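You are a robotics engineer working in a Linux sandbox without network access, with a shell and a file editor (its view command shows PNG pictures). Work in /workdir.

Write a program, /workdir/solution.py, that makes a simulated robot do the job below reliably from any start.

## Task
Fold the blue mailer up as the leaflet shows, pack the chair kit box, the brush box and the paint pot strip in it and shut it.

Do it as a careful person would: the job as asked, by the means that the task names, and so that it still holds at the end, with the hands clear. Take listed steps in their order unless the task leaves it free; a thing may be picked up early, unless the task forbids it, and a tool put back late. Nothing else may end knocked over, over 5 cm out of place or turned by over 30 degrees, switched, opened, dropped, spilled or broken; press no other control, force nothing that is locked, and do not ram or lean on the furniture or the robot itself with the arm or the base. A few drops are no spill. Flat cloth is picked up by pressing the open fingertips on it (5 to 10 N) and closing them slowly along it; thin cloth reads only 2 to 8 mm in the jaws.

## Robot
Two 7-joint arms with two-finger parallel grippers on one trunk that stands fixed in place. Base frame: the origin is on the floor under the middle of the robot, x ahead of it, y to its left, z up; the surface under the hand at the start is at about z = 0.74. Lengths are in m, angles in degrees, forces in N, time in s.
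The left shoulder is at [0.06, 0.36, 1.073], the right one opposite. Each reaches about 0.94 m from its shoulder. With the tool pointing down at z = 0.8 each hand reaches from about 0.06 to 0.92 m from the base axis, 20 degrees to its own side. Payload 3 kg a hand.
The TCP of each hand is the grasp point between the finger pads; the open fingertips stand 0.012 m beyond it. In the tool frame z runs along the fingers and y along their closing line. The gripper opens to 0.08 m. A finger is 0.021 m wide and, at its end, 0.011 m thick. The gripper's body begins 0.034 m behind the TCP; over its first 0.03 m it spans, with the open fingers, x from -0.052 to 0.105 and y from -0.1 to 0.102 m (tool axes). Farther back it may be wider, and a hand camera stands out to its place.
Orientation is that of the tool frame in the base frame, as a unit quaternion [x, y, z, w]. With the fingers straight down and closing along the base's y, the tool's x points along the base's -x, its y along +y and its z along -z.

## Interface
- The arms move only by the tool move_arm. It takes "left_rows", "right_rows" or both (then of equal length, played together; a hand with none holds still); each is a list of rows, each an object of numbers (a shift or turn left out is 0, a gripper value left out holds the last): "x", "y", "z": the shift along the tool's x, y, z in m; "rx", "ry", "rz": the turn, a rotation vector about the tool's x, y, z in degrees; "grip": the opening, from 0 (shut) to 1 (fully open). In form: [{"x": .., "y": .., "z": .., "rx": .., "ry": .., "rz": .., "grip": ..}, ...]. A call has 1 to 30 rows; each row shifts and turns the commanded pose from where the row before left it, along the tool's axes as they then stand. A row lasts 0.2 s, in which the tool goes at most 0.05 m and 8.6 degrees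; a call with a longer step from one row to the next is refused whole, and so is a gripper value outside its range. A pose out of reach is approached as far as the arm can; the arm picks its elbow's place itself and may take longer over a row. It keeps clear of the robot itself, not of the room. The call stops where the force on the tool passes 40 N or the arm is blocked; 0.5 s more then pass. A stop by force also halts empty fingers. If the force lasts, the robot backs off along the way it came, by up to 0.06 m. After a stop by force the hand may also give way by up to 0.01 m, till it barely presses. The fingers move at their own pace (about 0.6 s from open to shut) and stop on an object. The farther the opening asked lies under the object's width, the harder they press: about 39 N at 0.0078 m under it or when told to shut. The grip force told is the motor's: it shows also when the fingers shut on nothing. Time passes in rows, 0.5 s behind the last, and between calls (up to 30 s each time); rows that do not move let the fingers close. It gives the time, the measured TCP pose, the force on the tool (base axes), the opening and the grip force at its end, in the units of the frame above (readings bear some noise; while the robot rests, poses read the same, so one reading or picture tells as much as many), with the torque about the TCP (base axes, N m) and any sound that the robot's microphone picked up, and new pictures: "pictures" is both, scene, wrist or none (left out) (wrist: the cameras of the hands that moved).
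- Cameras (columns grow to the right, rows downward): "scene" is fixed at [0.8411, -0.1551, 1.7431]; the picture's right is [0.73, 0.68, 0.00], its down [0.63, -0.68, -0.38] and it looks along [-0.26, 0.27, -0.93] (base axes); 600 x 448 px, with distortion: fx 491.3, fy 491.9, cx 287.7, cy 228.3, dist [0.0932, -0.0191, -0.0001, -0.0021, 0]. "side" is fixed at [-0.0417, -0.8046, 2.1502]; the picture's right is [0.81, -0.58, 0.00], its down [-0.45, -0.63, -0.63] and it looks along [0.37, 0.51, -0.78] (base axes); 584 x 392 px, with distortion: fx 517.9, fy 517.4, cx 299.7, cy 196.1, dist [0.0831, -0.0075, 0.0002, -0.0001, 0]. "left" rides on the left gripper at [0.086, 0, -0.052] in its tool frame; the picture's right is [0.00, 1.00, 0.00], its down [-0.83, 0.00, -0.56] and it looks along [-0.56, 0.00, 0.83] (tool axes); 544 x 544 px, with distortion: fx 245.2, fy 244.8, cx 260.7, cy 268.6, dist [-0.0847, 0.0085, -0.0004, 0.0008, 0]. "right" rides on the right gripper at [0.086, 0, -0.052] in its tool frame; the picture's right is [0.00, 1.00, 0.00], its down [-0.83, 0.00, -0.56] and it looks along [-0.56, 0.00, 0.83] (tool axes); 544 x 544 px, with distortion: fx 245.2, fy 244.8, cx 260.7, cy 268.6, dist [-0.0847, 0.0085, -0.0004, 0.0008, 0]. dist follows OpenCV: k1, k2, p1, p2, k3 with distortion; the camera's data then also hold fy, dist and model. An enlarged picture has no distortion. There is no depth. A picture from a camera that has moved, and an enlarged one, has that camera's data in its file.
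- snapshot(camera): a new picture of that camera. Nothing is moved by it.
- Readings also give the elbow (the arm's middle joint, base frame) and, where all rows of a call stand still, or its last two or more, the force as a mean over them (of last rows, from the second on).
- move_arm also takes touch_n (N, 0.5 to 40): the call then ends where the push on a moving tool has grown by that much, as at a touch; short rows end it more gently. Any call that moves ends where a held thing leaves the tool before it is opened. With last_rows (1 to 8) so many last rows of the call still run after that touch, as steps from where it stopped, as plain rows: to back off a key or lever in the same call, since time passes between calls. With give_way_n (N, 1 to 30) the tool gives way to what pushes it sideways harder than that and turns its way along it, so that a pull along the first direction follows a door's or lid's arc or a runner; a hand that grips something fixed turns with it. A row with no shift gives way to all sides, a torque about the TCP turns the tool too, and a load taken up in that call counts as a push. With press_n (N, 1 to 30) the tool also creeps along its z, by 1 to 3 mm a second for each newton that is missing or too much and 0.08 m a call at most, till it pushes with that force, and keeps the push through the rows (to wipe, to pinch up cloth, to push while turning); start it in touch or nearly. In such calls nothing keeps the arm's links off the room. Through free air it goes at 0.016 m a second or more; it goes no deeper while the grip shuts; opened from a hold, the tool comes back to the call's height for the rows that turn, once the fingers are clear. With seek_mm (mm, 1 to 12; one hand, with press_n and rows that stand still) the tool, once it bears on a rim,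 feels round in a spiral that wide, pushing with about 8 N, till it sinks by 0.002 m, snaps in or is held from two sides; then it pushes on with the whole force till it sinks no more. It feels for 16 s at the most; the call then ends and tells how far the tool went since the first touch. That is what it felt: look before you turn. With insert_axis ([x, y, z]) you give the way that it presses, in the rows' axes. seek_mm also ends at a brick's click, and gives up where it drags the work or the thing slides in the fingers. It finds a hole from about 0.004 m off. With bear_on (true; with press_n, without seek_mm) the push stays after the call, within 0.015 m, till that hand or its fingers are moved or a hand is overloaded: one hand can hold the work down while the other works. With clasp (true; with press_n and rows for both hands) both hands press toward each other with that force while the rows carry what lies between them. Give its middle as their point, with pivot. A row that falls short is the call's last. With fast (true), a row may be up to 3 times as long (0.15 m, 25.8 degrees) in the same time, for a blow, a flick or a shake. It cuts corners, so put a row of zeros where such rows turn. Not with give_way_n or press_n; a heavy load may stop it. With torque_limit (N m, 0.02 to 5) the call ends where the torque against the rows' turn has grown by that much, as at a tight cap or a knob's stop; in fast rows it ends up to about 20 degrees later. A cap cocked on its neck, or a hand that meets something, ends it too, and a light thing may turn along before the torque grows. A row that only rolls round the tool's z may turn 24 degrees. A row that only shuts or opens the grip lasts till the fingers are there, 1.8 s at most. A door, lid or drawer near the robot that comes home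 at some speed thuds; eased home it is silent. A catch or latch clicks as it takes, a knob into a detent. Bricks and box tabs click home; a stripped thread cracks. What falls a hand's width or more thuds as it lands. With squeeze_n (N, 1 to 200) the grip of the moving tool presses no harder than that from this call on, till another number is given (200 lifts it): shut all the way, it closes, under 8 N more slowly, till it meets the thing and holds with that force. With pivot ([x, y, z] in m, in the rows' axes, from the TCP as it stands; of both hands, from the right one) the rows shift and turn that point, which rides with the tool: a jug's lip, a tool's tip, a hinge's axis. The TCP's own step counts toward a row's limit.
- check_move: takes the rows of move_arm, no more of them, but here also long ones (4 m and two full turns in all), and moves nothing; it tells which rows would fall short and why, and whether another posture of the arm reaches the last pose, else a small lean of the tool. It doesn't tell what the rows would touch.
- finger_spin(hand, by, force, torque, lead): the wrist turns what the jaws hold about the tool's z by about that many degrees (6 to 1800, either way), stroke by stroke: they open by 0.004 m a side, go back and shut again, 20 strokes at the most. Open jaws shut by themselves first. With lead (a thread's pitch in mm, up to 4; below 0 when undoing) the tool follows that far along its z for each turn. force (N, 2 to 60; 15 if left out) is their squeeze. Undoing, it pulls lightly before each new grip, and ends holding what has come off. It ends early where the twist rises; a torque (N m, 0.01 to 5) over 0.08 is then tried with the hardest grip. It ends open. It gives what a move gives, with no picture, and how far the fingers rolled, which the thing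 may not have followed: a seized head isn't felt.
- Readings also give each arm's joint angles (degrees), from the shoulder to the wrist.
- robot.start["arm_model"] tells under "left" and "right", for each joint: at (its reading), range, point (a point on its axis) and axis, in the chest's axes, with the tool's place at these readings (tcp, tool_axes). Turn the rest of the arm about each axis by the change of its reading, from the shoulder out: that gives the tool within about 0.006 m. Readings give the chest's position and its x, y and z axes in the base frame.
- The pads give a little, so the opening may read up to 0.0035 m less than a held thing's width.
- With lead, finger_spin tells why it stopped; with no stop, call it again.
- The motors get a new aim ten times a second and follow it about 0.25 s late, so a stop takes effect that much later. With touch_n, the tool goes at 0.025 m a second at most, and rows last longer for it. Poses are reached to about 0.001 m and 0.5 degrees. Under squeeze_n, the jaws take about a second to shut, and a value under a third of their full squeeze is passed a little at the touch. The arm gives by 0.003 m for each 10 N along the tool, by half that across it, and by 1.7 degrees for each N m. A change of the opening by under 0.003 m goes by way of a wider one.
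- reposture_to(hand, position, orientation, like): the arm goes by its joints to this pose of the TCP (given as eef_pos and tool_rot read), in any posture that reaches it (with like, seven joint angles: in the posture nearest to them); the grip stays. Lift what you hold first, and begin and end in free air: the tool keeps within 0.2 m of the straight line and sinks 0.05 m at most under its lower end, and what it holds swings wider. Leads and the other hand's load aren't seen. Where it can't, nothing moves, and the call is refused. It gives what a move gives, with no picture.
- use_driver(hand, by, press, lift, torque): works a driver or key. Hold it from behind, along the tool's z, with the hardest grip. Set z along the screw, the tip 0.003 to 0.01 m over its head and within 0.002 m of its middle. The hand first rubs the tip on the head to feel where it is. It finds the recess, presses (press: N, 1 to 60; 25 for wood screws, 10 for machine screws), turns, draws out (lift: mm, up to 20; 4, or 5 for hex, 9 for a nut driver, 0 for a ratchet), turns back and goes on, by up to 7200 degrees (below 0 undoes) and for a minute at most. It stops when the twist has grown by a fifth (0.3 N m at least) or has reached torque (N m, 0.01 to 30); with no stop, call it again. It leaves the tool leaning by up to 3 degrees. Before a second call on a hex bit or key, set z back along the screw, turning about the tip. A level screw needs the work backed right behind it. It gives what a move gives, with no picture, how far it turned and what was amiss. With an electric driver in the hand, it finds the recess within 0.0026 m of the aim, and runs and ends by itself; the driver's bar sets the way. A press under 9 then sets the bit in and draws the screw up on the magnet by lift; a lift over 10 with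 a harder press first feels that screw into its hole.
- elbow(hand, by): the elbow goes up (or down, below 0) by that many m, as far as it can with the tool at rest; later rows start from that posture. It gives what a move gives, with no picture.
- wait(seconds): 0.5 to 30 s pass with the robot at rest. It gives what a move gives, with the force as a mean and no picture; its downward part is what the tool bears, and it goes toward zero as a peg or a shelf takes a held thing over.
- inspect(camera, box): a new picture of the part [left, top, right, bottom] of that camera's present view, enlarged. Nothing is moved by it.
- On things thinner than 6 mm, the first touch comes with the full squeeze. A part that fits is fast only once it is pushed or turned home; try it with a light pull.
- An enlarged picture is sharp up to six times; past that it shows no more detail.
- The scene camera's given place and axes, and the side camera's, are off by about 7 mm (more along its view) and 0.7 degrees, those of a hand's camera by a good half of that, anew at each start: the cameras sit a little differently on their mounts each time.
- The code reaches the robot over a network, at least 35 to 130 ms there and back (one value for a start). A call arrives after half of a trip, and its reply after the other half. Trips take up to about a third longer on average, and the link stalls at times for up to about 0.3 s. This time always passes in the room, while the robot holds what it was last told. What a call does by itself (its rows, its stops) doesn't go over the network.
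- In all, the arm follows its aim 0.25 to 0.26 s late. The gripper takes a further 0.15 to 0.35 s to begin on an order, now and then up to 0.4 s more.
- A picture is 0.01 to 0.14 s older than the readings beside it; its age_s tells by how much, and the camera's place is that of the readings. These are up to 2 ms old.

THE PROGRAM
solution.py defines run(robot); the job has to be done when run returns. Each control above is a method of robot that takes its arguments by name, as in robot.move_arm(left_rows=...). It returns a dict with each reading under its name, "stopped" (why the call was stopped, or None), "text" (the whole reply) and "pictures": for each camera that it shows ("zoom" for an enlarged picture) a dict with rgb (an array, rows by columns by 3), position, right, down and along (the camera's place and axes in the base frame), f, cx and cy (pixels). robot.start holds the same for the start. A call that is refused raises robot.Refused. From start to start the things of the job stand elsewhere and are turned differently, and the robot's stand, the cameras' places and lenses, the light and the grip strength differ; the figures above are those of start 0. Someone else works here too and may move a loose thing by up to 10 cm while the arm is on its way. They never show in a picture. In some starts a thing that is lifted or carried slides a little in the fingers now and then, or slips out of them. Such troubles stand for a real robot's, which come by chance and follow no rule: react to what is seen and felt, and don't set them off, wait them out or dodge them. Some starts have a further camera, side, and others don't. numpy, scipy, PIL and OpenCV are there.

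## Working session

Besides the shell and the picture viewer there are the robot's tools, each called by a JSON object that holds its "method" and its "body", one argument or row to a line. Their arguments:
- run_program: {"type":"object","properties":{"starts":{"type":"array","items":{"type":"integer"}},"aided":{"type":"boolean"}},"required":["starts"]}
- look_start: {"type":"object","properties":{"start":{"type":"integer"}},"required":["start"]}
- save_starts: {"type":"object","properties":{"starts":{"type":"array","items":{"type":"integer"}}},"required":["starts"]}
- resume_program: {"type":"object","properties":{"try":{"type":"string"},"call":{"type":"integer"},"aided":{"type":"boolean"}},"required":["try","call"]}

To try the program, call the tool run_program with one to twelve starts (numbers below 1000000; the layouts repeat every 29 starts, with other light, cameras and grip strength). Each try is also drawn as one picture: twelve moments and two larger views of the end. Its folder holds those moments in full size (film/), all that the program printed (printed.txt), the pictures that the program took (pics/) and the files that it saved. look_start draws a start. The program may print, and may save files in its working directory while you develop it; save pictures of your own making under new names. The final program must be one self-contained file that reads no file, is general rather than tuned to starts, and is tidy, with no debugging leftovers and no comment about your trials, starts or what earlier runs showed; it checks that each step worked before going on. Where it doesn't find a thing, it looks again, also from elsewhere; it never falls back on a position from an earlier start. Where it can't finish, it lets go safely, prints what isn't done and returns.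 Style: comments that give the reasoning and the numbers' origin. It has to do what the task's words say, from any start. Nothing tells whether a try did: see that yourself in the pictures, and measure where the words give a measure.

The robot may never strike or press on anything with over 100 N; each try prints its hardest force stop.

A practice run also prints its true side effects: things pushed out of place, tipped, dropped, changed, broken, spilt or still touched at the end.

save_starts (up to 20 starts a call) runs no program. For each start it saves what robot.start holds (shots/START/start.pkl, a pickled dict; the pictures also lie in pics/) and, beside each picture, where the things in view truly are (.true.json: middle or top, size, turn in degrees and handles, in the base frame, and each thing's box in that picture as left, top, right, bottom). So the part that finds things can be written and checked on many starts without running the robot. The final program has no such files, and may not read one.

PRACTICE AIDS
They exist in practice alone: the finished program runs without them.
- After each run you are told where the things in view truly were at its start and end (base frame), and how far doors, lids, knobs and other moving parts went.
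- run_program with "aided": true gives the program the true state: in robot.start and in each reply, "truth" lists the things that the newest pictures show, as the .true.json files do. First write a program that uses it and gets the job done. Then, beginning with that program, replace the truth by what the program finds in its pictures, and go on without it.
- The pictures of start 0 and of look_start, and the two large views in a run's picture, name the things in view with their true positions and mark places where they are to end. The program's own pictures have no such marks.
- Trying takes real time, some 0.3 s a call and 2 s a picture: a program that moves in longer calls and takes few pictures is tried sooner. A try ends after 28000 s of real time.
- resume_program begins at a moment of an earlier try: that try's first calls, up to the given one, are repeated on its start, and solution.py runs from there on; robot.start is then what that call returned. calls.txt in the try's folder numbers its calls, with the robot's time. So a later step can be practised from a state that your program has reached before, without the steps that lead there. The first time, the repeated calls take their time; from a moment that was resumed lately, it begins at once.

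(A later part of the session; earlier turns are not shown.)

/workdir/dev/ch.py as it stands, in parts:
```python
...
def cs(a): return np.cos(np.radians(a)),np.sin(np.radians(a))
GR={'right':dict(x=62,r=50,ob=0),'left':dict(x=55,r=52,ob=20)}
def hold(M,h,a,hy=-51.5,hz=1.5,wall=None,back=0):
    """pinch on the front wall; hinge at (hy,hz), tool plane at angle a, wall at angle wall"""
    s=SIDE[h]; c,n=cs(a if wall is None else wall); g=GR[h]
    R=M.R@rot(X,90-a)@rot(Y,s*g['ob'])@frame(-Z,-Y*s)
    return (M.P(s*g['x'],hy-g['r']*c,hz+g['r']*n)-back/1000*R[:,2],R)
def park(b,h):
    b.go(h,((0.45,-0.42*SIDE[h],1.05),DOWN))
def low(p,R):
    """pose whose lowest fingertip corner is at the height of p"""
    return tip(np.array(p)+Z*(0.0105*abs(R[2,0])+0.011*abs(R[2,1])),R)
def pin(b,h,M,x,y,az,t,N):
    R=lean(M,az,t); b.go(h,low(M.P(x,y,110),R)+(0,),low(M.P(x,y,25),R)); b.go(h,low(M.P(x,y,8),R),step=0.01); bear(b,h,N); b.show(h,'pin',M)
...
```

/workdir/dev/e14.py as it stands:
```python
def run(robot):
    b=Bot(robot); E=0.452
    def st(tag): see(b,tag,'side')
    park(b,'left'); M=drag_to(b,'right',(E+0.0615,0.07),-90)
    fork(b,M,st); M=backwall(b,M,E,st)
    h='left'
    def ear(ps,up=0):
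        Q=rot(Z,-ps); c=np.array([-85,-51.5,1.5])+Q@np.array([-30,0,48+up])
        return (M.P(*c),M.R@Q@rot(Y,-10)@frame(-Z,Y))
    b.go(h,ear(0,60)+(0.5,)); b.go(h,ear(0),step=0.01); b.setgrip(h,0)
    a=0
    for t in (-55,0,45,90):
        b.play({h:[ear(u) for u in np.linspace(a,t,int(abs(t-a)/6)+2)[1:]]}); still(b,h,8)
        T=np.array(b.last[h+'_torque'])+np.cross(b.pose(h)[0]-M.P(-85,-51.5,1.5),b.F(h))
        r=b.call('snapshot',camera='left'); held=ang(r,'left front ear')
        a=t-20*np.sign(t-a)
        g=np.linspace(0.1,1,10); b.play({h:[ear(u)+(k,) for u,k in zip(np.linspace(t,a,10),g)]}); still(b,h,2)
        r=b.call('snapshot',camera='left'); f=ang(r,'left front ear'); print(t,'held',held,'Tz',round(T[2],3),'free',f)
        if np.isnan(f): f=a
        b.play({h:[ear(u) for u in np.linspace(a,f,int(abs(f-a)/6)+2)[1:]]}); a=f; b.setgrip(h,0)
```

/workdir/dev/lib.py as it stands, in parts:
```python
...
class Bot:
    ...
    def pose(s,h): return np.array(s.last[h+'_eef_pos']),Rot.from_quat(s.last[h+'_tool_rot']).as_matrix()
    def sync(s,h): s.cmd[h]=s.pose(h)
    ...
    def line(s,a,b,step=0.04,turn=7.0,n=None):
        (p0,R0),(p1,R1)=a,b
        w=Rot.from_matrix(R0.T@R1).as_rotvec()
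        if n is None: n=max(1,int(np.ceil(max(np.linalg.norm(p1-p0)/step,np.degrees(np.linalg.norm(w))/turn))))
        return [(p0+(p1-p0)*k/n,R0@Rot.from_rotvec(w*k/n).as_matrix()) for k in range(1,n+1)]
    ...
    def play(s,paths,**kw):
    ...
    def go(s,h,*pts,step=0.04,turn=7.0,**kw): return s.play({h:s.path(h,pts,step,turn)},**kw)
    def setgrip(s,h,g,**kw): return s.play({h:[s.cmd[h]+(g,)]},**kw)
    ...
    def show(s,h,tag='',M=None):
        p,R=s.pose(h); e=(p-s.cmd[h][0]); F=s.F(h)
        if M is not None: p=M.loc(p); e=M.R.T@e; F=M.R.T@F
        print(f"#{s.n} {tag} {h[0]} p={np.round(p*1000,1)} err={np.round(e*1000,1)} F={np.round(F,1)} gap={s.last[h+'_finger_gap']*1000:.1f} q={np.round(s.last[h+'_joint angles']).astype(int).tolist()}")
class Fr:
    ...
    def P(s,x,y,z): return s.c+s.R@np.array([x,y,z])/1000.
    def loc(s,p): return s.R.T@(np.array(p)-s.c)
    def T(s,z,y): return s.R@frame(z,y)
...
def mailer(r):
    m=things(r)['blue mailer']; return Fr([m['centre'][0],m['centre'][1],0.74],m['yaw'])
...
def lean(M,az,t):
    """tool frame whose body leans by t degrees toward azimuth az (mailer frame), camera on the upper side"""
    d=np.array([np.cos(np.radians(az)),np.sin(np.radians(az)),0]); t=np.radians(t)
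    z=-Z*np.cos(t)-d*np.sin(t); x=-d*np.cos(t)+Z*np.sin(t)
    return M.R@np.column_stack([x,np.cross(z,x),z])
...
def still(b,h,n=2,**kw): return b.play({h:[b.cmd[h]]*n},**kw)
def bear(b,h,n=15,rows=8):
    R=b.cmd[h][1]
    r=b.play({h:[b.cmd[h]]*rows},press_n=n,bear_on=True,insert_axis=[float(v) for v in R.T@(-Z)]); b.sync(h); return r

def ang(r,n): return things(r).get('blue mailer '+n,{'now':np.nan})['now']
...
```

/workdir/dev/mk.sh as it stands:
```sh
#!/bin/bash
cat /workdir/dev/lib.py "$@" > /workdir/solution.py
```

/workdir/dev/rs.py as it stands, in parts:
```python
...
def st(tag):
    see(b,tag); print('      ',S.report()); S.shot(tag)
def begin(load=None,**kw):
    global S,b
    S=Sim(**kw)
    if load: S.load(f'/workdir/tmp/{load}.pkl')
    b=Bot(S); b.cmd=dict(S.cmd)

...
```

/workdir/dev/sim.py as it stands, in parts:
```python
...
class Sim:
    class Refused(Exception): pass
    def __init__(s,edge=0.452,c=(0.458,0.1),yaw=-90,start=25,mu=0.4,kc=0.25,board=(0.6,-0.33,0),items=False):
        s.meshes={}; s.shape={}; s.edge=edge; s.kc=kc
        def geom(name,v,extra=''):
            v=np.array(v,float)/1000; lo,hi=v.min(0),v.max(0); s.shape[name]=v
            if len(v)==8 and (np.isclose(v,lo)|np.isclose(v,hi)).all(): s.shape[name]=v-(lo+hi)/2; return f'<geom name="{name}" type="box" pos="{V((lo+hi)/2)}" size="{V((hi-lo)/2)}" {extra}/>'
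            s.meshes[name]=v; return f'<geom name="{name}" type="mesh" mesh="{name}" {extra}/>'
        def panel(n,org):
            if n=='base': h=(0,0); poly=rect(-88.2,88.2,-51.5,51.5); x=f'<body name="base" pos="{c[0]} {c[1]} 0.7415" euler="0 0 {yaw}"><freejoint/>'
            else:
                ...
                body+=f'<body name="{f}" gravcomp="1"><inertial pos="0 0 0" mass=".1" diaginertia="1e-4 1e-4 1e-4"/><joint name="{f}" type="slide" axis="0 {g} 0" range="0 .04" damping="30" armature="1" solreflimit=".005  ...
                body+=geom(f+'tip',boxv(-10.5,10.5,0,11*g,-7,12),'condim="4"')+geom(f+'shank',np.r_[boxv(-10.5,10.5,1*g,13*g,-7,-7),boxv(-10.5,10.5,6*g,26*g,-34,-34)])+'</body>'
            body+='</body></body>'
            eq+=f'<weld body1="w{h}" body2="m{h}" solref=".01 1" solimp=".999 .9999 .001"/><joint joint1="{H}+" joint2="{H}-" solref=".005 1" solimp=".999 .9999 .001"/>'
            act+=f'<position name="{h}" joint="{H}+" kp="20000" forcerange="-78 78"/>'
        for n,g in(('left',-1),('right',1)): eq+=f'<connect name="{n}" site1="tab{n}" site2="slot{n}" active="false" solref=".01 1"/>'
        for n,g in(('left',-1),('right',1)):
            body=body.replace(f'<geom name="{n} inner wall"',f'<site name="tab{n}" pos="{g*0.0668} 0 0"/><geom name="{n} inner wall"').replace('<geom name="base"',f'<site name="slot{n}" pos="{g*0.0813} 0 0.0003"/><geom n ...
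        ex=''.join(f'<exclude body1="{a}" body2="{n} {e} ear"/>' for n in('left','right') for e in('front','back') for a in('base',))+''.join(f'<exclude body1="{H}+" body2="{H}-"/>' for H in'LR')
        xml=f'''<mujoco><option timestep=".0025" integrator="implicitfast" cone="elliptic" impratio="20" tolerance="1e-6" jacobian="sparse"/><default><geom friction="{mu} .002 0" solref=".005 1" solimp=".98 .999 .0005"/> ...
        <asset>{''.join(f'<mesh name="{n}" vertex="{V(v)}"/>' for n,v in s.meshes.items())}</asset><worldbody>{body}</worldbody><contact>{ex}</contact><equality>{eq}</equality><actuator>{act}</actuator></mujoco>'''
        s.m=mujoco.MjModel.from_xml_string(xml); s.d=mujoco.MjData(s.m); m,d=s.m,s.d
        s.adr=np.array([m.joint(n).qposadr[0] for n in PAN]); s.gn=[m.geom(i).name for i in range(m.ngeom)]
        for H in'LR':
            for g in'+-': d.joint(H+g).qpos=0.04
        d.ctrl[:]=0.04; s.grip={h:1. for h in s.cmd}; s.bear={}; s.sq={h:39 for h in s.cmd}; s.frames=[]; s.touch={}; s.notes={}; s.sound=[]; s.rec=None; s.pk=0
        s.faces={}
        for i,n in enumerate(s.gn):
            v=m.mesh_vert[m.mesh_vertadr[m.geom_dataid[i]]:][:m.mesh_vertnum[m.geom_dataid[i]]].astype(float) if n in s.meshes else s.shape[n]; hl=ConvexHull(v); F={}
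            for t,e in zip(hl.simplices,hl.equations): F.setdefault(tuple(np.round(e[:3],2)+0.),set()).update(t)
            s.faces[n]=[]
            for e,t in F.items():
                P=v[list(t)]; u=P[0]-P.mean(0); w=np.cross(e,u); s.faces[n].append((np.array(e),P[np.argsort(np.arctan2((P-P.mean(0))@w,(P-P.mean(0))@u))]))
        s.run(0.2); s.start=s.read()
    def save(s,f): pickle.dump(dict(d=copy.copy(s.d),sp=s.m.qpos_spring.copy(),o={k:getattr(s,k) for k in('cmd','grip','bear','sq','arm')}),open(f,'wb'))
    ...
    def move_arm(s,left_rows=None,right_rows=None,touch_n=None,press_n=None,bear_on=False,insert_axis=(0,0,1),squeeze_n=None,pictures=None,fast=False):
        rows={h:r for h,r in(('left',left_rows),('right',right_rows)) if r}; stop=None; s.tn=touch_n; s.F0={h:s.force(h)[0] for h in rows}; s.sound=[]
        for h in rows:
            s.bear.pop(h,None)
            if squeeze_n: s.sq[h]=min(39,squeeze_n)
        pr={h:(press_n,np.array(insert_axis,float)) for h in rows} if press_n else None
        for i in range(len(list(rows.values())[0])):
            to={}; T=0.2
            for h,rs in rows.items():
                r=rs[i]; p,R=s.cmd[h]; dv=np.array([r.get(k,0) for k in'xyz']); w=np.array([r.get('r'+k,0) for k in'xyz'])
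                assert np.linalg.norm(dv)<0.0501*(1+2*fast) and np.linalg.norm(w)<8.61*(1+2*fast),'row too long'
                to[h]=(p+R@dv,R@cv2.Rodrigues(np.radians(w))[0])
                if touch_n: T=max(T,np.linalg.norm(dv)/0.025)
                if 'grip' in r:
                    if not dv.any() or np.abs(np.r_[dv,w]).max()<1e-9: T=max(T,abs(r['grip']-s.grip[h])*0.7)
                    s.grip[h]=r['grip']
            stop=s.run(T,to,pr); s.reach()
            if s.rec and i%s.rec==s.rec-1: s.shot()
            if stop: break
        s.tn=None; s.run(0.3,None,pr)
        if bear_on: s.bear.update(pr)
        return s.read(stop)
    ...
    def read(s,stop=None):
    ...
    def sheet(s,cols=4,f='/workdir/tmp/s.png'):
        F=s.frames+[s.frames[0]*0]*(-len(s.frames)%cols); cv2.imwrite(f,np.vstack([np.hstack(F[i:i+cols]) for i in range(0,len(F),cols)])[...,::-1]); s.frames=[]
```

{"method": "run_program", "body": {
  "starts": [25],
  "aided": true
}}

```text
start 25: the program crashed; ended at 44 s after 29 calls; force stops 1, the hardest at 40 N; side effects: none; picture: runs/028_start25/film.png
truly, at the start (base frame, m): blue mailer middle [0.596, 0.073, 0.741], turned -99.0 degrees; chair kit box middle [0.525, -0.408, 0.76], turned -6.0 degrees; blue mailer inside top [0.6, 0.073, 0.743], turned -99.0 degrees; brush box middle [0.534, -0.324, 0.76], turned -6.0 degrees; paint pot strip middle [0.542, -0.249, 0.76], turned -6.0 degrees; blue mailer left back ear middle [0.694, 0.167, 0.741], turned to 0.0 degrees (shut 90.0, open 0.0); blue mailer left outer wall middle [0.614, 0.194, 0.741], turned to -0.0 degrees (shut 90.0, open 0.0); blue mailer back wall middle [0.68, 0.061, 0.741], turned to -0.0 degrees (shut 90.0, open 0.0);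 blue mailer left wall top middle [0.619, 0.231, 0.741], turned to -0.0 degrees (shut 90.0, open 0.0); blue mailer left front ear middle [0.529, 0.192, 0.741], turned to -0.0 degrees (shut 90.0, open 0.0); blue mailer left inner wall middle [0.625, 0.266, 0.741], turned to -0.0 degrees (shut 90.0, open 0.0); blue mailer left lid wing middle [0.777, 0.149, 0.741], turned to 0.0 degrees (shut 90.0, open 0.0); blue mailer front wall middle [0.512, 0.086, 0.741], turned to 0.0 degrees (shut 90.0, open 0.0); blue mailer lid middle [0.762, 0.048, 0.741], turned to -0.0 degrees (shut 90.0, open 0.0); blue mailer right back ear middle [0.662, -0.045, 0.741], turned to 0.0 degrees (shut 90.0, open 0.0); blue mailer right outer wall middle [0.578, -0.047, 0.741], turned to -0.0 degrees (shut 90.0, open 0.0)
truly, at the end (base frame, m): blue mailer middle [0.517, 0.07, 0.742], turned -92.0 degrees; chair kit box middle [0.525, -0.408, 0.76], turned -6.0 degrees; blue mailer inside top [0.521, 0.07, 0.743], turned -92.0 degrees; brush box middle [0.534, -0.324, 0.76], turned -6.0 degrees; paint pot strip middle [0.542, -0.249, 0.76], turned -6.0 degrees; blue mailer left outer wall middle [0.52, 0.192, 0.742], turned to 0.0 degrees (shut 90.0, open 0.0); blue mailer back wall middle [0.602, 0.067, 0.742], turned to -0.0 degrees (shut 90.0, open 0.0); blue mailer left back ear middle [0.604, 0.175, 0.742], turned to 0.1 degrees (shut 90.0, open 0.0); blue mailer right wall top middle [0.512, -0.089, 0.742], turned to 0.0 degrees (shut 90.0, open 0.0); blue mailer right outer wall middle [0.513, -0.052, 0.742], turned to 0.0 degrees (shut 90.0, open 0.0); blue mailer right inner wall middle [0.511, -0.125, 0.742], turned to 0.0 degrees (shut 90.0, open 0.0); blue mailer left wall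 top middle [0.522, 0.228, 0.742], turned to 0.0 degrees (shut 90.0, open 0.0); blue mailer right back ear middle [0.597, -0.04, 0.742], turned to 0.1 degrees (shut 90.0, open 0.0); blue mailer front wall middle [0.432, 0.072, 0.741], turned to -0.0 degrees (shut 90.0, open 0.0); blue mailer left front ear middle [0.437, 0.18, 0.742], turned to 0.2 degrees (shut 90.0, open 0.0); blue mailer left inner wall middle [0.523, 0.264, 0.742], turned to 0.0 degrees (shut 90.0, open 0.0)
truly, parts that move: blue mailer left back ear turns from 90 (shut) to 0 (open) degrees: 0 at the start, 0 to 0.1 on the way, 0.1 at the end; blue mailer left outer wall turns from 90 (shut) to 0 (open) degrees: -0 at the start, -0 to -0 on the way, 0 at the end; blue mailer back wall turns from 90 (shut) to 0 (open) degrees: -0 at the start, -0 to -0 on the way, -0 at the end; blue mailer left wall top turns from 90 (shut) to 0 (open) degrees: -0 at the start, -0 to -0 on the way, 0 at the end; blue mailer left front ear turns from 90 (shut) to 0 (open) degrees: -0 at the start, -0 to 0.2 on the way, 0.2 at the end; blue mailer left inner wall turns from 90 (shut) to 0 (open) degrees: -0 at the start, -0 to -0 on the way, 0 at the end; blue mailer left lid wing turns from 90 (shut) to 0 (open) degrees: 0 at the start, 0 to 0 on the way, 0 at the end; blue mailer front wall turns from 90 (shut) to 0 (open) degrees: 0 at the start, -0.1 to 0 on the way, -0 at the end
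Traceback (most recent call last):
  File "solution.py", line 179, in run
    fork(b,M,st); M=backwall(b,M,E,st)
    ~~~~^^^^^^^^
  File "solution.py", line 152, in fork
    h='right'; pin(b,'left',M,-45,20,170,20,25)
               ~~~^^^^^^^^^^^^^^^^^^^^^^^^^^^^^
  File "solution.py", line 145, in pin
    R=lean(M,az,t); b.go(h,low(M.P(x,y,110),R)+(0,),low(M.P(x,y,25),R)); b.go(h,low(M.P(x,y,8),R),step=0.01); bear(b,h,N); b.show(h,'pin',M)
                                                                                                              ~~~~^^^^^^^
  File "solution.py", line 117, in bear
    r=b.play({h:[b.cmd[h]]*rows},press_n=n,bear_on=True,insert_axis=[float(v) for v in R.T@(-Z)]); b.sync(h); return r
  File "solution.py", line 45, in play
    if 'passed its limit' in s.last['stopped']: raise RuntimeError('force stop')
                                                ^^^^^^^^^^^^^^^^^^^^^^^^^^^^^^^^
RuntimeError: force stop
```

```bash
cd /workdir; dev/lg | grep -v 'down r p=\[.*gap=[78]\|dragged'
```

```text
/workdir/runs/028_start25
   [2] drag: | [0.596, 0.073, 0.741] yaw -99.0 tilt 0
   [8] drag: | [0.561, 0.071, 0.742] yaw -95.0 tilt 0
   [14] drag: | [0.528, 0.072, 0.742] yaw -93.0 tilt 0
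   [20] drag: | [0.52, 0.07, 0.742] yaw -92.0 tilt 0
   [26] drag: | [0.517, 0.07, 0.742] yaw -92.0 tilt 0
  stopped: stopped in row 3 (left hand): the force on the tool passed its limit at 40 
```

```bash
cd /workdir; python3 - <<'E'
s=open('dev/lib.py').read()
s=s.replace("""    R=b.cmd[h][1]
    r=b.play({h:[b.cmd[h]]*rows},press_n=n""","""    R=b.cmd[h][1]
    still(b,h,4,press_n=6,insert_axis=[float(v) for v in R.T@(-Z)])
    r=b.play({h:[b.cmd[h]]*rows},press_n=n""")
open('dev/lib.py','w').write(s)
E
dev/mk.sh dev/ch.py dev/e14.py
```

```text
(no output)
```

{"method": "run_program", "body": {
  "starts": [25],
  "aided": true
}}

```text
start 25: the program ran to its end; ended at 148 s after 101 calls; force stops 0; side effects: none; picture: runs/029_start25/film.png
truly, at the start (base frame, m): blue mailer middle [0.596, 0.073, 0.741], turned -99.0 degrees; chair kit box middle [0.525, -0.408, 0.76], turned -6.0 degrees; blue mailer inside top [0.6, 0.073, 0.743], turned -99.0 degrees; brush box middle [0.534, -0.324, 0.76], turned -6.0 degrees; paint pot strip middle [0.542, -0.249, 0.76], turned -6.0 degrees; blue mailer left back ear middle [0.694, 0.167, 0.741], turned to 0.0 degrees (shut 90.0, open 0.0); blue mailer left outer wall middle [0.614, 0.194, 0.741], turned to -0.0 degrees (shut 90.0, open 0.0); blue mailer back wall middle [0.68, 0.061, 0.741], turned to -0.0 degrees (shut 90.0, open 0.0); blue mailer left wall top middle [0.619, 0.231, 0.741], turned to -0.0 degrees (shut 90.0, open 0.0); blue mailer left front ear middle [0.529, 0.192, 0.741], turned to -0.0 degrees (shut 90.0, open 0.0); blue mailer left inner wall middle [0.625, 0.266, 0.741], turned to -0.0 degrees (shut 90.0, open 0.0); blue mailer left lid wing middle [0.777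, 0.149, 0.741], turned to 0.0 degrees (shut 90.0, open 0.0); blue mailer front wall middle [0.512, 0.086, 0.741], turned to 0.0 degrees (shut 90.0, open 0.0); blue mailer lid middle [0.762, 0.048, 0.741], turned to -0.0 degrees (shut 90.0, open 0.0); blue mailer right back ear middle [0.662, -0.045, 0.741], turned to 0.0 degrees (shut 90.0, open 0.0); blue mailer right outer wall middle [0.578, -0.047, 0.741], turned to -0.0 degrees (shut 90.0, open 0.0)
truly, at the end (base frame, m): blue mailer middle [0.361, 0.183, 0.051], turned -92.0 degrees; chair kit box middle [0.525, -0.408, 0.76], turned -6.0 degrees; blue mailer inside top [0.357, 0.183, 0.049], turned -92.0 degrees; brush box middle [0.534, -0.324, 0.76], turned -6.0 degrees; paint pot strip middle [0.542, -0.249, 0.76], turned -6.0 degrees; packing board middle [0.534, -0.324, 0.746], turned -6.0 degrees
truly, parts that move: blue mailer left back ear turns from 90 (shut) to 0 (open) degrees: 0 at the start, 0 to 0.1 on the way, 0.1 at the end; blue mailer left outer wall turns from 90 (shut) to 0 (open) degrees: -0 at the start, -0 to 0.1 on the way, 0 at the end; blue mailer back wall turns from 90 (shut) to 0 (open) degrees: -0 at the start, -0.1 to 11.9 on the way, 1.3 at the end; blue mailer left wall top turns from 90 (shut) to 0 (open) degrees: -0 at the start, -0 to -0 on the way, 0 at the end; blue mailer left front ear turns from 90 (shut) to 0 (open) degrees: -0 at the start, -0 to 0.1 on the way, 0.1 at the end; blue mailer left inner wall turns from 90 (shut) to 0 (open) degrees: -0 at the start, -0 to -0 on the way, 0 at the end; blue mailer left lid wing turns from 90 (shut) to 0 (open) degrees: 0 at the start, 0 to 0.5 on the way, 0.5 at the end; blue mailer front wall turns from 90 (shut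) to 0 (open) degrees: 0 at the start, 0 to 93.7 on the way, 54.6 at the end
```

```bash
cd /workdir; dev/lg | grep -v 'down r p=\[.*gap=[78]\|dragged'
```

```text
/workdir/runs/029_start25
   [2] drag: | [0.596, 0.073, 0.741] yaw -99.0 tilt 0
   [8] drag: | [0.56, 0.073, 0.741] yaw -95.0 tilt 0
   [14] drag: | [0.531, 0.072, 0.742] yaw -93.0 tilt 0
   [20] drag: | [0.519, 0.071, 0.742] yaw -92.0 tilt 0
   [26] drag: | [0.517, 0.07, 0.741] yaw -92.0 tilt 0
#30 pin l p=[-49.4  20.4  17.4] err=[0. 0. 0.] F=[-2.  -8.6 24.7] gap=0.0 q=[13, 33, 12, 127, 38, 21, 65]
   [33] round: | [0.517, 0.07, 0.741] yaw -92.0 tilt 0
   [35] 20: | [0.517, 0.07, 0.741] yaw -92.0 tilt 0
#37 pinch r p=[ 62.7 -89.2  34.6] err=[0.7 0.6 1. ] F=[ 4.2 -0.5  6. ] gap=3.2 q=[58, 30, -5, 132, -109, 40, 68]
   [38] pinch: FW=36 | [0.522, 0.068, 0.741] yaw -89.0 tilt 0
#40 up r p=[ 62.2 -52.4  59.6] err=[ 0.2 -0.9 -1.9] F=[-0.2 -0.   0.5] gap=2.6 q=[16, 30, 25, 126, -27, 29, -26]
#41 seat r p=[ 61.9 -52.2  58.5] err=[0. 0. 0.] F=[-0.9  1.1  4.9] gap=2.6 q=[16, 30, 25, 126, -27, 29, -26]
   [42] up: FW=89 RBE=1 ROW=1 | [0.518, 0.065, 0.743] yaw -92.0 tilt 1
   [44] out: BW=5 FW=80 RBE=1 ROW=1 | [0.325, 0.015, 0.757] yaw -90.0 tilt 9
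#48 pin l p=[-39.6 192.5  18. ] err=[0. 0. 0.] F=[ 0.7 -6.7 24. ] gap=0.0 q=[11, 36, 22, 126, 67, 15, 52]
   [49] pinned: BW=5 FW=79 L=4 RLW=1 ROW=1 | [0.325, 0.014, 0.755] yaw -89.0 tilt 9
#50 link r p=[ 64.8 -24.9  86. ] err=[ 2.8 -6.  -4.1] F=[  5.9 -12.    3. ] gap=7.6 q=[9, 9, 40, 155, -11, 20, -32]
#50  l p=[-40.3 195.   18.1] err=[-0.7  2.5  0.1] F=[ 0.6 -0.  24.5] gap=0.0 q=[11, 36, 22, 126, 68, 15, 52]
   [51] fold 0.4: BW=12 FW=94 L=3 RBE=1 RLW=1 | [0.329, 0.012, 0.758] yaw -89.0 tilt 15
  stopped: stopped in row 6 (right hand): the held thing left the tool; the commanded 
#52 link r p=[63.1 12.  91.2] err=[0. 0. 0.] F=[ 0.3  1.1 -0.3] gap=0.1 q=[8, 12, 38, 151, -11, 23, -35]
#52  l p=[-40.3 195.1  18.1] err=[-0.7  2.6  0.1] F=[-0.4  0.  23.9] gap=0.0 q=[11, 36, 22, 126, 68, 15, 52]
   [53] fold 0.7: BW=1 FW=55 L=-4 RBE=1 RLW=1 | [0.327, 0.012, 0.735] yaw -89.0 tilt 2
#54 link r p=[62.4 51.7 95.5] err=[ 0.4 -0.4  0.4] F=[-0.1  0.1  0.3] gap=0.1 q=[6, 14, 36, 145, -12, 27, -37]
#54  l p=[-40.3 195.1  18.1] err=[-0.7  2.6  0.1] F=[ 0.8 -0.6 25. ] gap=0.0 q=[11, 36, 22, 126, 68, 15, 52]
   [55] fold 0.85: BW=1 FW=55 L=-4 RBE=1 RLW=1 | [0.327, 0.012, 0.735] yaw -89.0 tilt 2
#56 link r p=[61.3 82.2 94.5] err=[-0.7  0.8 -0.7] F=[ 0.6 -0.   0.8] gap=0.1 q=[5, 18, 34, 140, -13, 30, -39]
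#56  l p=[-40.3 195.1  18.1] err=[-0.7  2.6  0.1] F=[ 1.3 -0.6 25. ] gap=0.0 q=[11, 36, 22, 126, 68, 15, 52]
   [57] fold 1: BW=1 FW=55 L=-4 RBE=1 RLW=1 | [0.327, 0.012, 0.735] yaw -89.0 tilt 2
   [59] back: BW=1 FW=55 L=-4 RBE=1 RLW=1 | [0.327, 0.012, 0.735] yaw -89.0 tilt 2
   heard: thud
   [61] free:  | [0.4, 0.157, 0.109] yaw -85.0 tilt 135
   [63] over:  | [0.363, 0.183, 0.052] yaw -92.0 tilt 179
  SHORT right [-0.0006 -0.0005 -0.0155] 
#65 seat r p=[ 62.5 -52.1  46.5] err=[0. 0. 0.] F=[-0.5 -0.6 -0.7] gap=0.1 q=[14, 34, 25, 122, -29, 30, -29]
   [66] down:  | [0.363, 0.183, 0.052] yaw -92.0 tilt 179
-55 held nan Tz -0.03 free nan
0 held nan Tz 0.029 free nan
45 held nan Tz -0.001 free nan
90 held nan Tz 1.226 free nan
```

```bash
cd /workdir
python3 - <<'E'
s=open('dev/ch.py').read()
i=s.index('def pin(')
s=s[:i]+'''def down(b,h): return [float(v) for v in b.cmd[h][1].T@-Z]
def pin(b,h,M,x,y,az,t,N):
    R=lean(M,az,t); b.go(h,low(M.P(x,y,110),R)+(0,),low(M.P(x,y,25),R)); b.go(h,low(M.P(x,y,8),R),step=0.01)
    still(b,h,4,press_n=6,insert_axis=down(b,h)); still(b,h,5,press_n=N,insert_axis=down(b,h),bear_on=True)
    for k in range(2):
        F=b.F(h)*(1,1,0)
        if np.linalg.norm(F)<2: break
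        p,R=b.cmd[h]; b.play({h:[(p+F/3500,R)]*3},press_n=N,insert_axis=down(b,h),bear_on=True)
    b.sync(h); b.show(h,'pin',M)
def unpin(b,h):
    p,R=b.cmd[h]; b.go(h,(p+0.02*Z,R),(p+np.array([0.02,-0.08*SIDE[h],0.14]),R))
def seat(b,M,h,N=5,a=90):
    still(b,h,6,press_n=N,insert_axis=down(b,h)); b.sync(h); b.show(h,'seat',M)
    GR[h]['r']=(M.loc(b.pose(h)[0])[2]*1000-1.5)/cs(a)[1]
A0=55
def fork(b,M,st):
    h='right'; pin(b,'left',M,-5,106,135,20,25)
    p,R=hold(M,h,35,wall=-8)
    b.go(h,(p+np.array([-0.04,0,0.1]),R,0.9),(p+np.array([-0.04,0,0.0]),R),step=0.03); b.go(h,(p,R),hold(M,h,35,wall=20),step=0.01)
    b.play({h:[(q[0],q[1],0.9*(1-k/11)) for k,q in enumerate(b.line(b.cmd[h],hold(M,h,40),n=12))]}); still(b,h,3); b.show(h,'pinch',M); st('pinch')
    b.play({h:[hold(M,h,40+(A0-40)*f/52,51.5-(103+f/20)*cs(f)[0],1.5+(103+f/20)*cs(f)[1]) for f in np.linspace(4,52,13)]}); b.show(h,'page',M); st('page')
    b.play({h:[hold(M,h,A0,51.5-104*cs(f)[0],1.5+104*cs(f)[1]) for f in np.linspace(48,26,5)]})
    unpin(b,'left'); st('unpinned')
def backwall(b,M,E,st,BE=75,PH=80):
    h='right'
    N=Fr([E-0.010-0.1186,max(0.02,M.c[1]-0.06),0.74],-90)
    def link(t):
        be,ph=BE*t,26+(PH-26)*t
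        return hold(N,h,A0,118.6-67.1*cs(be)[0]-103*cs(ph)[0],1.5-67.1*cs(be)[1]+103*cs(ph)[1])
    b.go(h,link(0),step=0.02); st('out')
    pin(b,'left',N,-20,195,135,20,25); st('pinned')
    for t0,t1 in((0.05,0.35),(0.4,0.7),(0.73,0.85),(0.88,1)):
        b.play({h:[link(t) for t in np.linspace(t0,t1,6)]}); b.show(h,'link',N); b.show('left','',N); st(f'fold {t1}')
    b.play({h:[link(t) for t in np.linspace(0.95,0.55,6)]}); st('back')
    unpin(b,'left'); st('free')
    B=Fr([E+0.085,M.c[1],0.74],-90)
    p,R=b.cmd[h]; b.go(h,(p+0.075*Z,R),hold(B,h,A0,hz=110),step=0.03); st('over')
    b.go(h,hold(B,h,90,hz=8),step=0.01); seat(b,B,h); st('down')
    return B
'''
open('dev/ch.py','w').write(s)
s=open('dev/lib.py').read()
s=s.replace("F={np.round(F,1)} gap","F={np.round(F,1)} T={np.linalg.norm(s.last[h+'_torque']):.2f} gap")
open('dev/lib.py','w').write(s)
s=open('dev/sim.py').read()
s=s.replace("s.sq={h:39 for h in s.cmd}","s.sq={h:26 for h in s.cmd}").replace("min(39,squeeze_n)","min(26,squeeze_n)")
s=s.replace("for a in('base',))","for a in('base',n+' outer wall')[:exc])").replace("items=False):","items=False,exc=1):")
open('dev/sim.py','w').write(s)
E
python3 dev/rs.py <<'E'
E=0.452; begin(c=(E+0.0615,0.1),edge=E); M=mailer(S.start); S.views=((-115,20),); S.scale=750
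park(b,'left'); fork(b,M,st); B=backwall(b,M,E,st); S.sheet(); S.save('tmp/s1.pkl')
E
```

```text
#7 pin l p=[ -8.  109.   17.7] err=[0. 0. 0.] F=[ 1.3 -1.5 25. ].12 gap=-0.0 q=[11, 45, 10, 102, 16, 43, 52]
#11 pinch r p=[ 61.5 -87.3  33.1] err=[-0.5  2.5 -0.6] F=[-3.1 10.8  1.2].49 gap=2.8 q=[36, 33, 19, 130, -111, 49, 62]
   [12] pinch: FW=37 | [0.5131, 0.1004, 0.7432] yaw -90.2 tilt 2
       Lt/BW:11 Lt/lid:9 Rs/FW:3 Rt/FW:30 peak 26 
#13 page r p=[ 61.8 -42.  125. ] err=[-0.2  0.2 -0.7] F=[-1.2 -0.1 -2.8].13 gap=2.7 q=[28, 21, 17, 128, -83, 29, 28]
   [14] page: BW=42 FW=6 L=7 | [0.5311, 0.1003, 0.7886] yaw -90.2 tilt 49
       Lt/BW:26 Lt/lid:7 Rt/FW:29 peak 13 
   [17] unpinned: BW=24 FW=28 L=3 | [0.5154, 0.1001, 0.7678] yaw -90.2 tilt 27
       Lt/BW:24 Lt/lid:3 Rt/FW:28 peak 24 
   [19] out: BW=24 FW=28 L=3 | [0.3259, 0.0404, 0.7676] yaw -90.0 tilt 27
       Rt/FW:26 peak 1 
#25 pin l p=[-22.4 197.5  17.7] err=[0. 0. 0.] F=[ 1.1 -1.1 25. ].12 gap=-0.0 q=[14, 37, 15, 120, 19, 32, 55]
   [26] pinned: BW=22 FW=29 L=3 | [0.3259, 0.0404, 0.7682] yaw -90.0 tilt 26
       Lt/lid:16 Rt/FW:27 peak 26 
#27 link r p=[ 62.1 -44.5  86.5] err=[ 0.1 -1.3  1. ] F=[ 1.  -5.6  2.4].17 gap=2.7 q=[34, 9, 26, 153, -92, 34, 56]
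#27  l p=[-22.5 197.6  17.7] err=[-0.1  0.1 -0. ] F=[ 0.7 -0.2 25. ].14 gap=-0.0 q=[14, 37, 15, 120, 19, 32, 55]
   [28] fold 0.35: BW=67 FW=10 L=-22 | [0.3409, 0.0403, 0.7526] yaw -89.9 tilt 45
       Lt/lid:13 Rt/FW:28 peak 7 
#29 link r p=[62.1  2.4 82.6] err=[ 0.1 -1.2  1. ] F=[ 0.8 -5.2  2.5].24 gap=2.7 q=[31, 13, 23, 149, -96, 32, 53]
#29  l p=[-22.6 197.7  17.7] err=[-0.1  0.2 -0. ] F=[ 0.4  0.3 25. ].15 gap=-0.0 q=[14, 37, 15, 120, 19, 32, 55]
   [30] fold 0.7: BW=113 FW=-9 L=-48 | [0.3728, 0.0403, 0.7385] yaw -89.9 tilt 65
       Lt/lid:13 Rt/FW:28 peak 7 
#31 link r p=[62.1 26.8 81.5] err=[ 0.1 -1.5  1.3] F=[ 0.9 -6.   3.6].27 gap=2.7 q=[30, 15, 21, 146, -98, 31, 52]
#31  l p=[-22.6 197.8  17.7] err=[-0.2  0.3 -0. ] F=[ 0.2  0.7 25. ].15 gap=-0.0 q=[14, 37, 15, 120, 19, 32, 55]
   [32] fold 0.85: BW=132 FW=-18 LBE=-4 L=-57 RBE=-4 | [0.3893, 0.0403, 0.7346] yaw -89.8 tilt 74
       LBE/LOW:14 Lt/lid:13 RBE/ROW:14 Rt/FW:28 peak 7 
#33 link r p=[62.1 53.1 81. ] err=[ 0.1 -1.6  1.9] F=[ 0.7 -5.8  6. ].21 gap=2.7 q=[29, 16, 19, 143, -100, 30, 50]
#33  l p=[-22.6 197.8  17.7] err=[-0.2  0.3 -0. ] F=[ 0.  1. 25.].16 gap=-0.0 q=[14, 37, 15, 120, 19, 32, 55]
   [34] fold 1: BW=149 FW=-30 LBE=-22 L=-64 RBE=-22 | [0.4059, 0.0403, 0.7325] yaw -89.8 tilt 85
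       LBE/LOW:19 Lt/lid:13 RBE/ROW:19 Rt/FW:28 peak 9 {'armgap': 63}
   [36] back: BW=95 LBE=-7 L=-38 RBE=-7 | [0.3584, 0.0402, 0.7436] yaw -89.8 tilt 57
       LBE/LOW:13 Lt/lid:16 RBE/ROW:13 Rt/FW:27 peak 8 {'armgap': 68}
   [38] free: BW=94 LBE=-7 L=-38 RBE=-7 | [0.3593, 0.0403, 0.7434] yaw -89.9 tilt 56
       Lt/lid:2 Rt/FW:26 peak 24 
   [40] over: BW=82 FW=-7 LBE=-7 L=-37 RBE=-7 | [0.5073, 0.1, 0.8083] yaw -90.0 tilt 62
       Rt/FW:26 peak 2 {'armgap': 66}
#42 seat r p=[ 62.  -51.7  52.6] err=[0. 0. 0.] F=[ 0.  -1.1  2.3].19 gap=2.7 q=[18, 35, 24, 118, -26, 32, -29]
   [43] down: BW=78 FW=86 L=-39 | [0.5371, 0.1001, 0.7445] yaw -90.0 tilt 3
       Lcam/Rcyl:3 Rt/FW:27 peak 7 {'armgap': 25}
```

```bash
cd /workdir; python3 - <<'E'
s=open('dev/ch.py').read()
s=s.replace("-5,106,135","-5,100,135").replace("0.9*(1-k/11)) for k,q in enumerate(b.line(b.cmd[h],hold(M,h,40),n=12))]}); still(b,h,3);","0.9-0.81*k/11) for k,q in enumerate(b.line(b.cmd[h],hold(M,h,40),n=12))]}); b.setgrip(h,0);")
s=s.replace("BE=75,PH=80","BE=78,PH=82").replace("unpin(b,'left'); st('free')","unpin(b,'left'); park(b,'left'); st('free')")
open('dev/ch.py','w').write(s)
s=open('dev/lib.py').read()
s=s.replace("if 'passed its limit' in s.last['stopped']:","if 'passed its limit' in s.last['stopped'] or 'left the tool' in s.last['stopped']:")
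open('dev/lib.py','w').write(s)
E
dev/mk.sh dev/ch.py dev/e14.py; sed -i "s/^d=.*/d=\$(ls -d \/workdir\/runs\/* | tail -\${1:-1} | head -1); echo \$d; sed -E 's\/ [A-Z]+=-?[01]( |\$)\/ \/g; s\/ [A-Z]+=-?[01]( |\$)\/ \/g' \$d\/log.txt | cut -c1-\${2:-200}/" dev/lg
```

```text
(no output)
```

{"method": "run_program", "body": {
  "starts": [25],
  "aided": true
}}

```text
start 25: the program crashed; ended at 112 s after 78 calls; force stops 0; side effects: mailer front is still touched; mailer left front ear is still touched; picture: runs/030_start25/film.png
truly, at the start (base frame, m): blue mailer middle [0.596, 0.073, 0.741], turned -99.0 degrees; chair kit box middle [0.525, -0.408, 0.76], turned -6.0 degrees; blue mailer inside top [0.6, 0.073, 0.743], turned -99.0 degrees; brush box middle [0.534, -0.324, 0.76], turned -6.0 degrees; paint pot strip middle [0.542, -0.249, 0.76], turned -6.0 degrees; blue mailer left back ear middle [0.694, 0.167, 0.741], turned to 0.0 degrees (shut 90.0, open 0.0); blue mailer left outer wall middle [0.614, 0.194, 0.741], turned to -0.0 degrees (shut 90.0, open 0.0); blue mailer back wall middle [0.68, 0.061, 0.741], turned to -0.0 degrees (shut 90.0, open 0.0); blue mailer left wall top middle [0.619, 0.231, 0.741], turned to -0.0 degrees (shut 90.0, open 0.0); blue mailer left front ear middle [0.529, 0.192, 0.741], turned to -0.0 degrees (shut 90.0, open 0.0); blue mailer left inner wall middle [0.625, 0.266, 0.741], turned to -0.0 degrees (shut 90.0, open 0.0); blue mailer left lid wing middle [0.777, 0.149, 0.741], turned to 0.0 degrees (shut 90.0, open 0.0); blue mailer front wall middle [0.512, 0.086, 0.741], turned to 0.0 degrees (shut 90.0, open 0.0); blue mailer lid middle [0.762, 0.048, 0.741], turned to -0.0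 degrees (shut 90.0, open 0.0); blue mailer right back ear middle [0.662, -0.045, 0.741], turned to 0.0 degrees (shut 90.0, open 0.0); blue mailer right outer wall middle [0.578, -0.047, 0.741], turned to -0.0 degrees (shut 90.0, open 0.0)
truly, at the end (base frame, m): blue mailer middle [0.539, 0.068, 0.751], turned -89.0 degrees; chair kit box middle [0.525, -0.408, 0.76], turned -6.0 degrees; blue mailer inside top [0.544, 0.068, 0.751], turned -89.0 degrees; brush box middle [0.534, -0.324, 0.76], turned -6.0 degrees; paint pot strip middle [0.542, -0.249, 0.76], turned -6.0 degrees; blue mailer left front ear middle [0.471, 0.168, 0.792], turned to -44.8 degrees (shut 90.0, open 0.0); blue mailer right front ear middle [0.49, -0.04, 0.791], turned to 0.1 degrees (shut 90.0, open 0.0); blue mailer front wall middle [0.488, 0.068, 0.793], turned to 79.4 degrees (shut 90.0, open 0.0); blue mailer left outer wall middle [0.538, 0.19, 0.751], turned to 0.1 degrees (shut 90.0, open 0.0); blue mailer right outer wall middle [0.541, -0.054, 0.751], turned to 0.8 degrees (shut 90.0, open 0.0); blue mailer left wall top middle [0.538, 0.227, 0.751], turned to 0.0 degrees (shut 90.0, open 0.0); blue mailer right wall top middle [0.541, -0.091, 0.751], turned to 0.0 degrees (shut 90.0, open 0.0); blue mailer left inner wall middle [0.537, 0.263, 0.751], turned to 0.0 degrees (shut 90.0, open 0.0); blue mailer right back ear middle [0.611, -0.039, 0.767], turned to -3.2 degrees (shut 90.0, open 0.0); blue mailer back wall middle [0.61, 0.069, 0.769], turned to 64.3 degrees (shut 90.0, open 0.0); blue mailer left back ear middle [0.609, 0.177, 0.767], turned to -3.2 degrees (shut 90.0, open 0.0)
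truly, parts that move: blue mailer left back ear turns from 90 (shut) to 0 (open) degrees: 0 at the start, -18.3 to 0.2 on the way, -3.2 at the end; blue mailer left outer wall turns from 90 (shut) to 0 (open) degrees: -0 at the start, -1.1 to 0.5 on the way, 0.1 at the end; blue mailer back wall turns from 90 (shut) to 0 (open) degrees: -0 at the start, -0 to 145.9 on the way, 64.3 at the end; blue mailer left wall top turns from 90 (shut) to 0 (open) degrees: -0 at the start, -0 to -0 on the way, 0 at the end; blue mailer left front ear turns from 90 (shut) to 0 (open) degrees: -0 at the start, -48.9 to 0.6 on the way, -44.8 at the end; blue mailer left inner wall turns from 90 (shut) to 0 (open) degrees: -0 at the start, -0 to -0 on the way, 0 at the end; blue mailer left lid wing turns from 90 (shut) to 0 (open) degrees: 0 at the start, 0 to 0.7 on the way, 0.7 at the end; blue mailer front wall turns from 90 (shut) to 0 (open) degrees: 0 at the start, -38.6 to 80.6 on the way, 79.4 at the end
Traceback (most recent call last):
  File "solution.py", line 203, in run
    b.play({h:[ear(u) for u in np.linspace(a,f,int(abs(f-a)/6)+2)[1:]]}); a=f; b.setgrip(h,0)
    ~~~~~~^^^^^^^^^^^^^^^^^^^^^^^^^^^^^^^^^^^^^^^^^^^^^^^^^^^^^^^^^^^^^^
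  File "solution.py", line 41, in play
    s.last=s.r.move_arm(**a,**kw); s.n+=1
           ~~~~~~~~~~~~^^^^^^^^^^
Refused: row 1 steps farther than a row can; nothing moved
```

```bash
cd /workdir; dev/lg | grep -v 'down r p=\[.*gap=[78]\|dragged\|drag:'
```

```text
/workdir/runs/030_start25
#31 pin l p=[ -8.2 102.8  17.3] err=[0. 0. 0.] F=[-1.  -0.7 22.8] T=0.16 gap=0.0 q=[17, 45, 7, 100, 18, 44, 51]
#35 pinch r p=[ 61.5 -88.6  31.8] err=[-0.5  1.2 -1.8] F=[-1.4  4.3  1.3] T=0.46 gap=5.1 q=[59, 30, -6, 132, -108, 40, 68]
   [36] pinch: BW=3 FW=31 RBE=0 RWT=0 | [0.517, 0.069, 0.744] yaw -92.0 tilt 3
   right hand out of reach, approached as far as the arm can: row 13 (row 13: the arm would meet the other arm; short by 0.006 m and 1.0 degrees)
#37 page r p=[ 61.4 -48.  117.2] err=[-0.6 -5.8 -8.5] F=[ 2.8 -0.9 -3.8] T=0.16 gap=2.9 q=[49, 19, -6, 132, -83, 23, 32]
   [38] page: BW=39 FW=10 L=6 ROW=0 | [0.531, 0.069, 0.784] yaw -92.0 tilt 44
   [41] unpinned: BW=23 FW=29 LOW=0 ROW=0 | [0.514, 0.07, 0.764] yaw -92.0 tilt 24
   [43] out: BW=23 FW=30 RBE=0 RWT=0 | [0.322, 0.019, 0.762] yaw -90.0 tilt 23
#49 pin l p=[-24.1 193.8  17.3] err=[0. 0. 0.] F=[ 2.1 -0.2 21.5] T=0.10 gap=0.0 q=[20, 36, 11, 119, 24, 33, 54]
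   [50] pinned: BW=23 FW=30 RFE=0 RWT=0 | [0.322, 0.019, 0.763] yaw -90.0 tilt 23
  SHORT right [-0.0093 -0.0007 -0.0076] 
#51 link r p=[ 62.7 -51.1  77.7] err=[0. 0. 0.] F=[ 3.2 -7.4  3.2] T=0.19 gap=2.7 q=[58, 8, 2, 155, -95, 30, 60]
#51  l p=[-24.1 194.   17.3] err=[0.  0.2 0. ] F=[ 1.3 -1.  24.9] T=0.11 gap=0.0 q=[20, 36, 11, 119, 24, 33, 54]
   [52] fold 0.35: BW=65 FW=15 L=-25 ROW=0 | [0.337, 0.019, 0.747] yaw -89.0 tilt 41
#53 link r p=[62.1  8.6 82.1] err=[0.1 0.8 0.8] F=[ 1.3 -4.2  2.5] T=0.30 gap=2.7 q=[53, 10, -2, 150, -99, 27, 56]
#53  l p=[-24.1 194.   17.3] err=[0.  0.2 0. ] F=[ 0.8 -0.1 24.3] T=0.14 gap=0.0 q=[20, 36, 11, 119, 24, 33, 54]
   [54] fold 0.7: BW=120 FW=-13 L=-52 ROW=0 | [0.376, 0.019, 0.736] yaw -90.0 tilt 68
#55 link r p=[61.9 33.6 81.9] err=[-0.1 -0.3  2.1] F=[ 1.2 -7.4  5.7] T=0.40 gap=2.8 q=[51, 12, -3, 148, -100, 25, 54]
#55  l p=[-24.1 194.   17.3] err=[0.  0.2 0. ] F=[ 1.3  0.5 24.3] T=0.11 gap=0.0 q=[20, 36, 11, 119, 24, 33, 54]
   [56] fold 0.85: BW=138 FW=-22 LBE=-3 L=-60 RBE=-3 ROW=-2 | [0.393, 0.019, 0.733] yaw -90.0 tilt 78
#57 link r p=[61.2 60.4 82.7] err=[-0.8 -1.2  3.9] F=[  4.8 -12.6  15.6] T=0.38 gap=2.7 q=[49, 14, -4, 145, -101, 23, 52]
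#57  l p=[-24.6 195.2  17.3] err=[-0.5  1.4  0. ] F=[ 0.4  0.4 25.7] T=0.16 gap=0.0 q=[20, 37, 11, 119, 24, 33, 54]
   [58] fold 1: BW=146 FW=-39 LBE=-18 L=-52 RBE=-18 RWT=0 | [0.4, 0.019, 0.74] yaw -89.0 tilt 94
   [60] back: BW=95 FW=-6 LBE=-6 L=-35 RBE=-6 RWT=0 | [0.358, 0.019, 0.748] yaw -89.0 tilt 60
   [63] free: BW=95 FW=-6 L=-31 RBE=-6 ROW=-1 | [0.359, 0.019, 0.748] yaw -90.0 tilt 60
   [65] over: BW=78 FW=-13 L=-24 RBE=-6 ROW=-1 | [0.5, 0.068, 0.814] yaw -90.0 tilt 67
#67 seat r p=[ 64.1 -47.3  55. ] err=[0. 0. 0.] F=[ 0.6 -1.1  2.1] T=0.17 gap=2.7 q=[21, 31, 18, 123, -21, 28, -34]
   [68] down: BW=64 FW=80 L=-25 RBE=-3 ROW=1 | [0.541, 0.066, 0.75] yaw -90.0 tilt 9
  SHORT left [-0.0013  0.     -0.0126] 
  stopped: stopped in row 10 (left hand): the arm was blocked (arm near the other arm)
  stopped: stopped in row 1 (left hand): the arm was blocked (arm near the other arm);
-55 held -48.9 Tz -0.033 free -44.8
```

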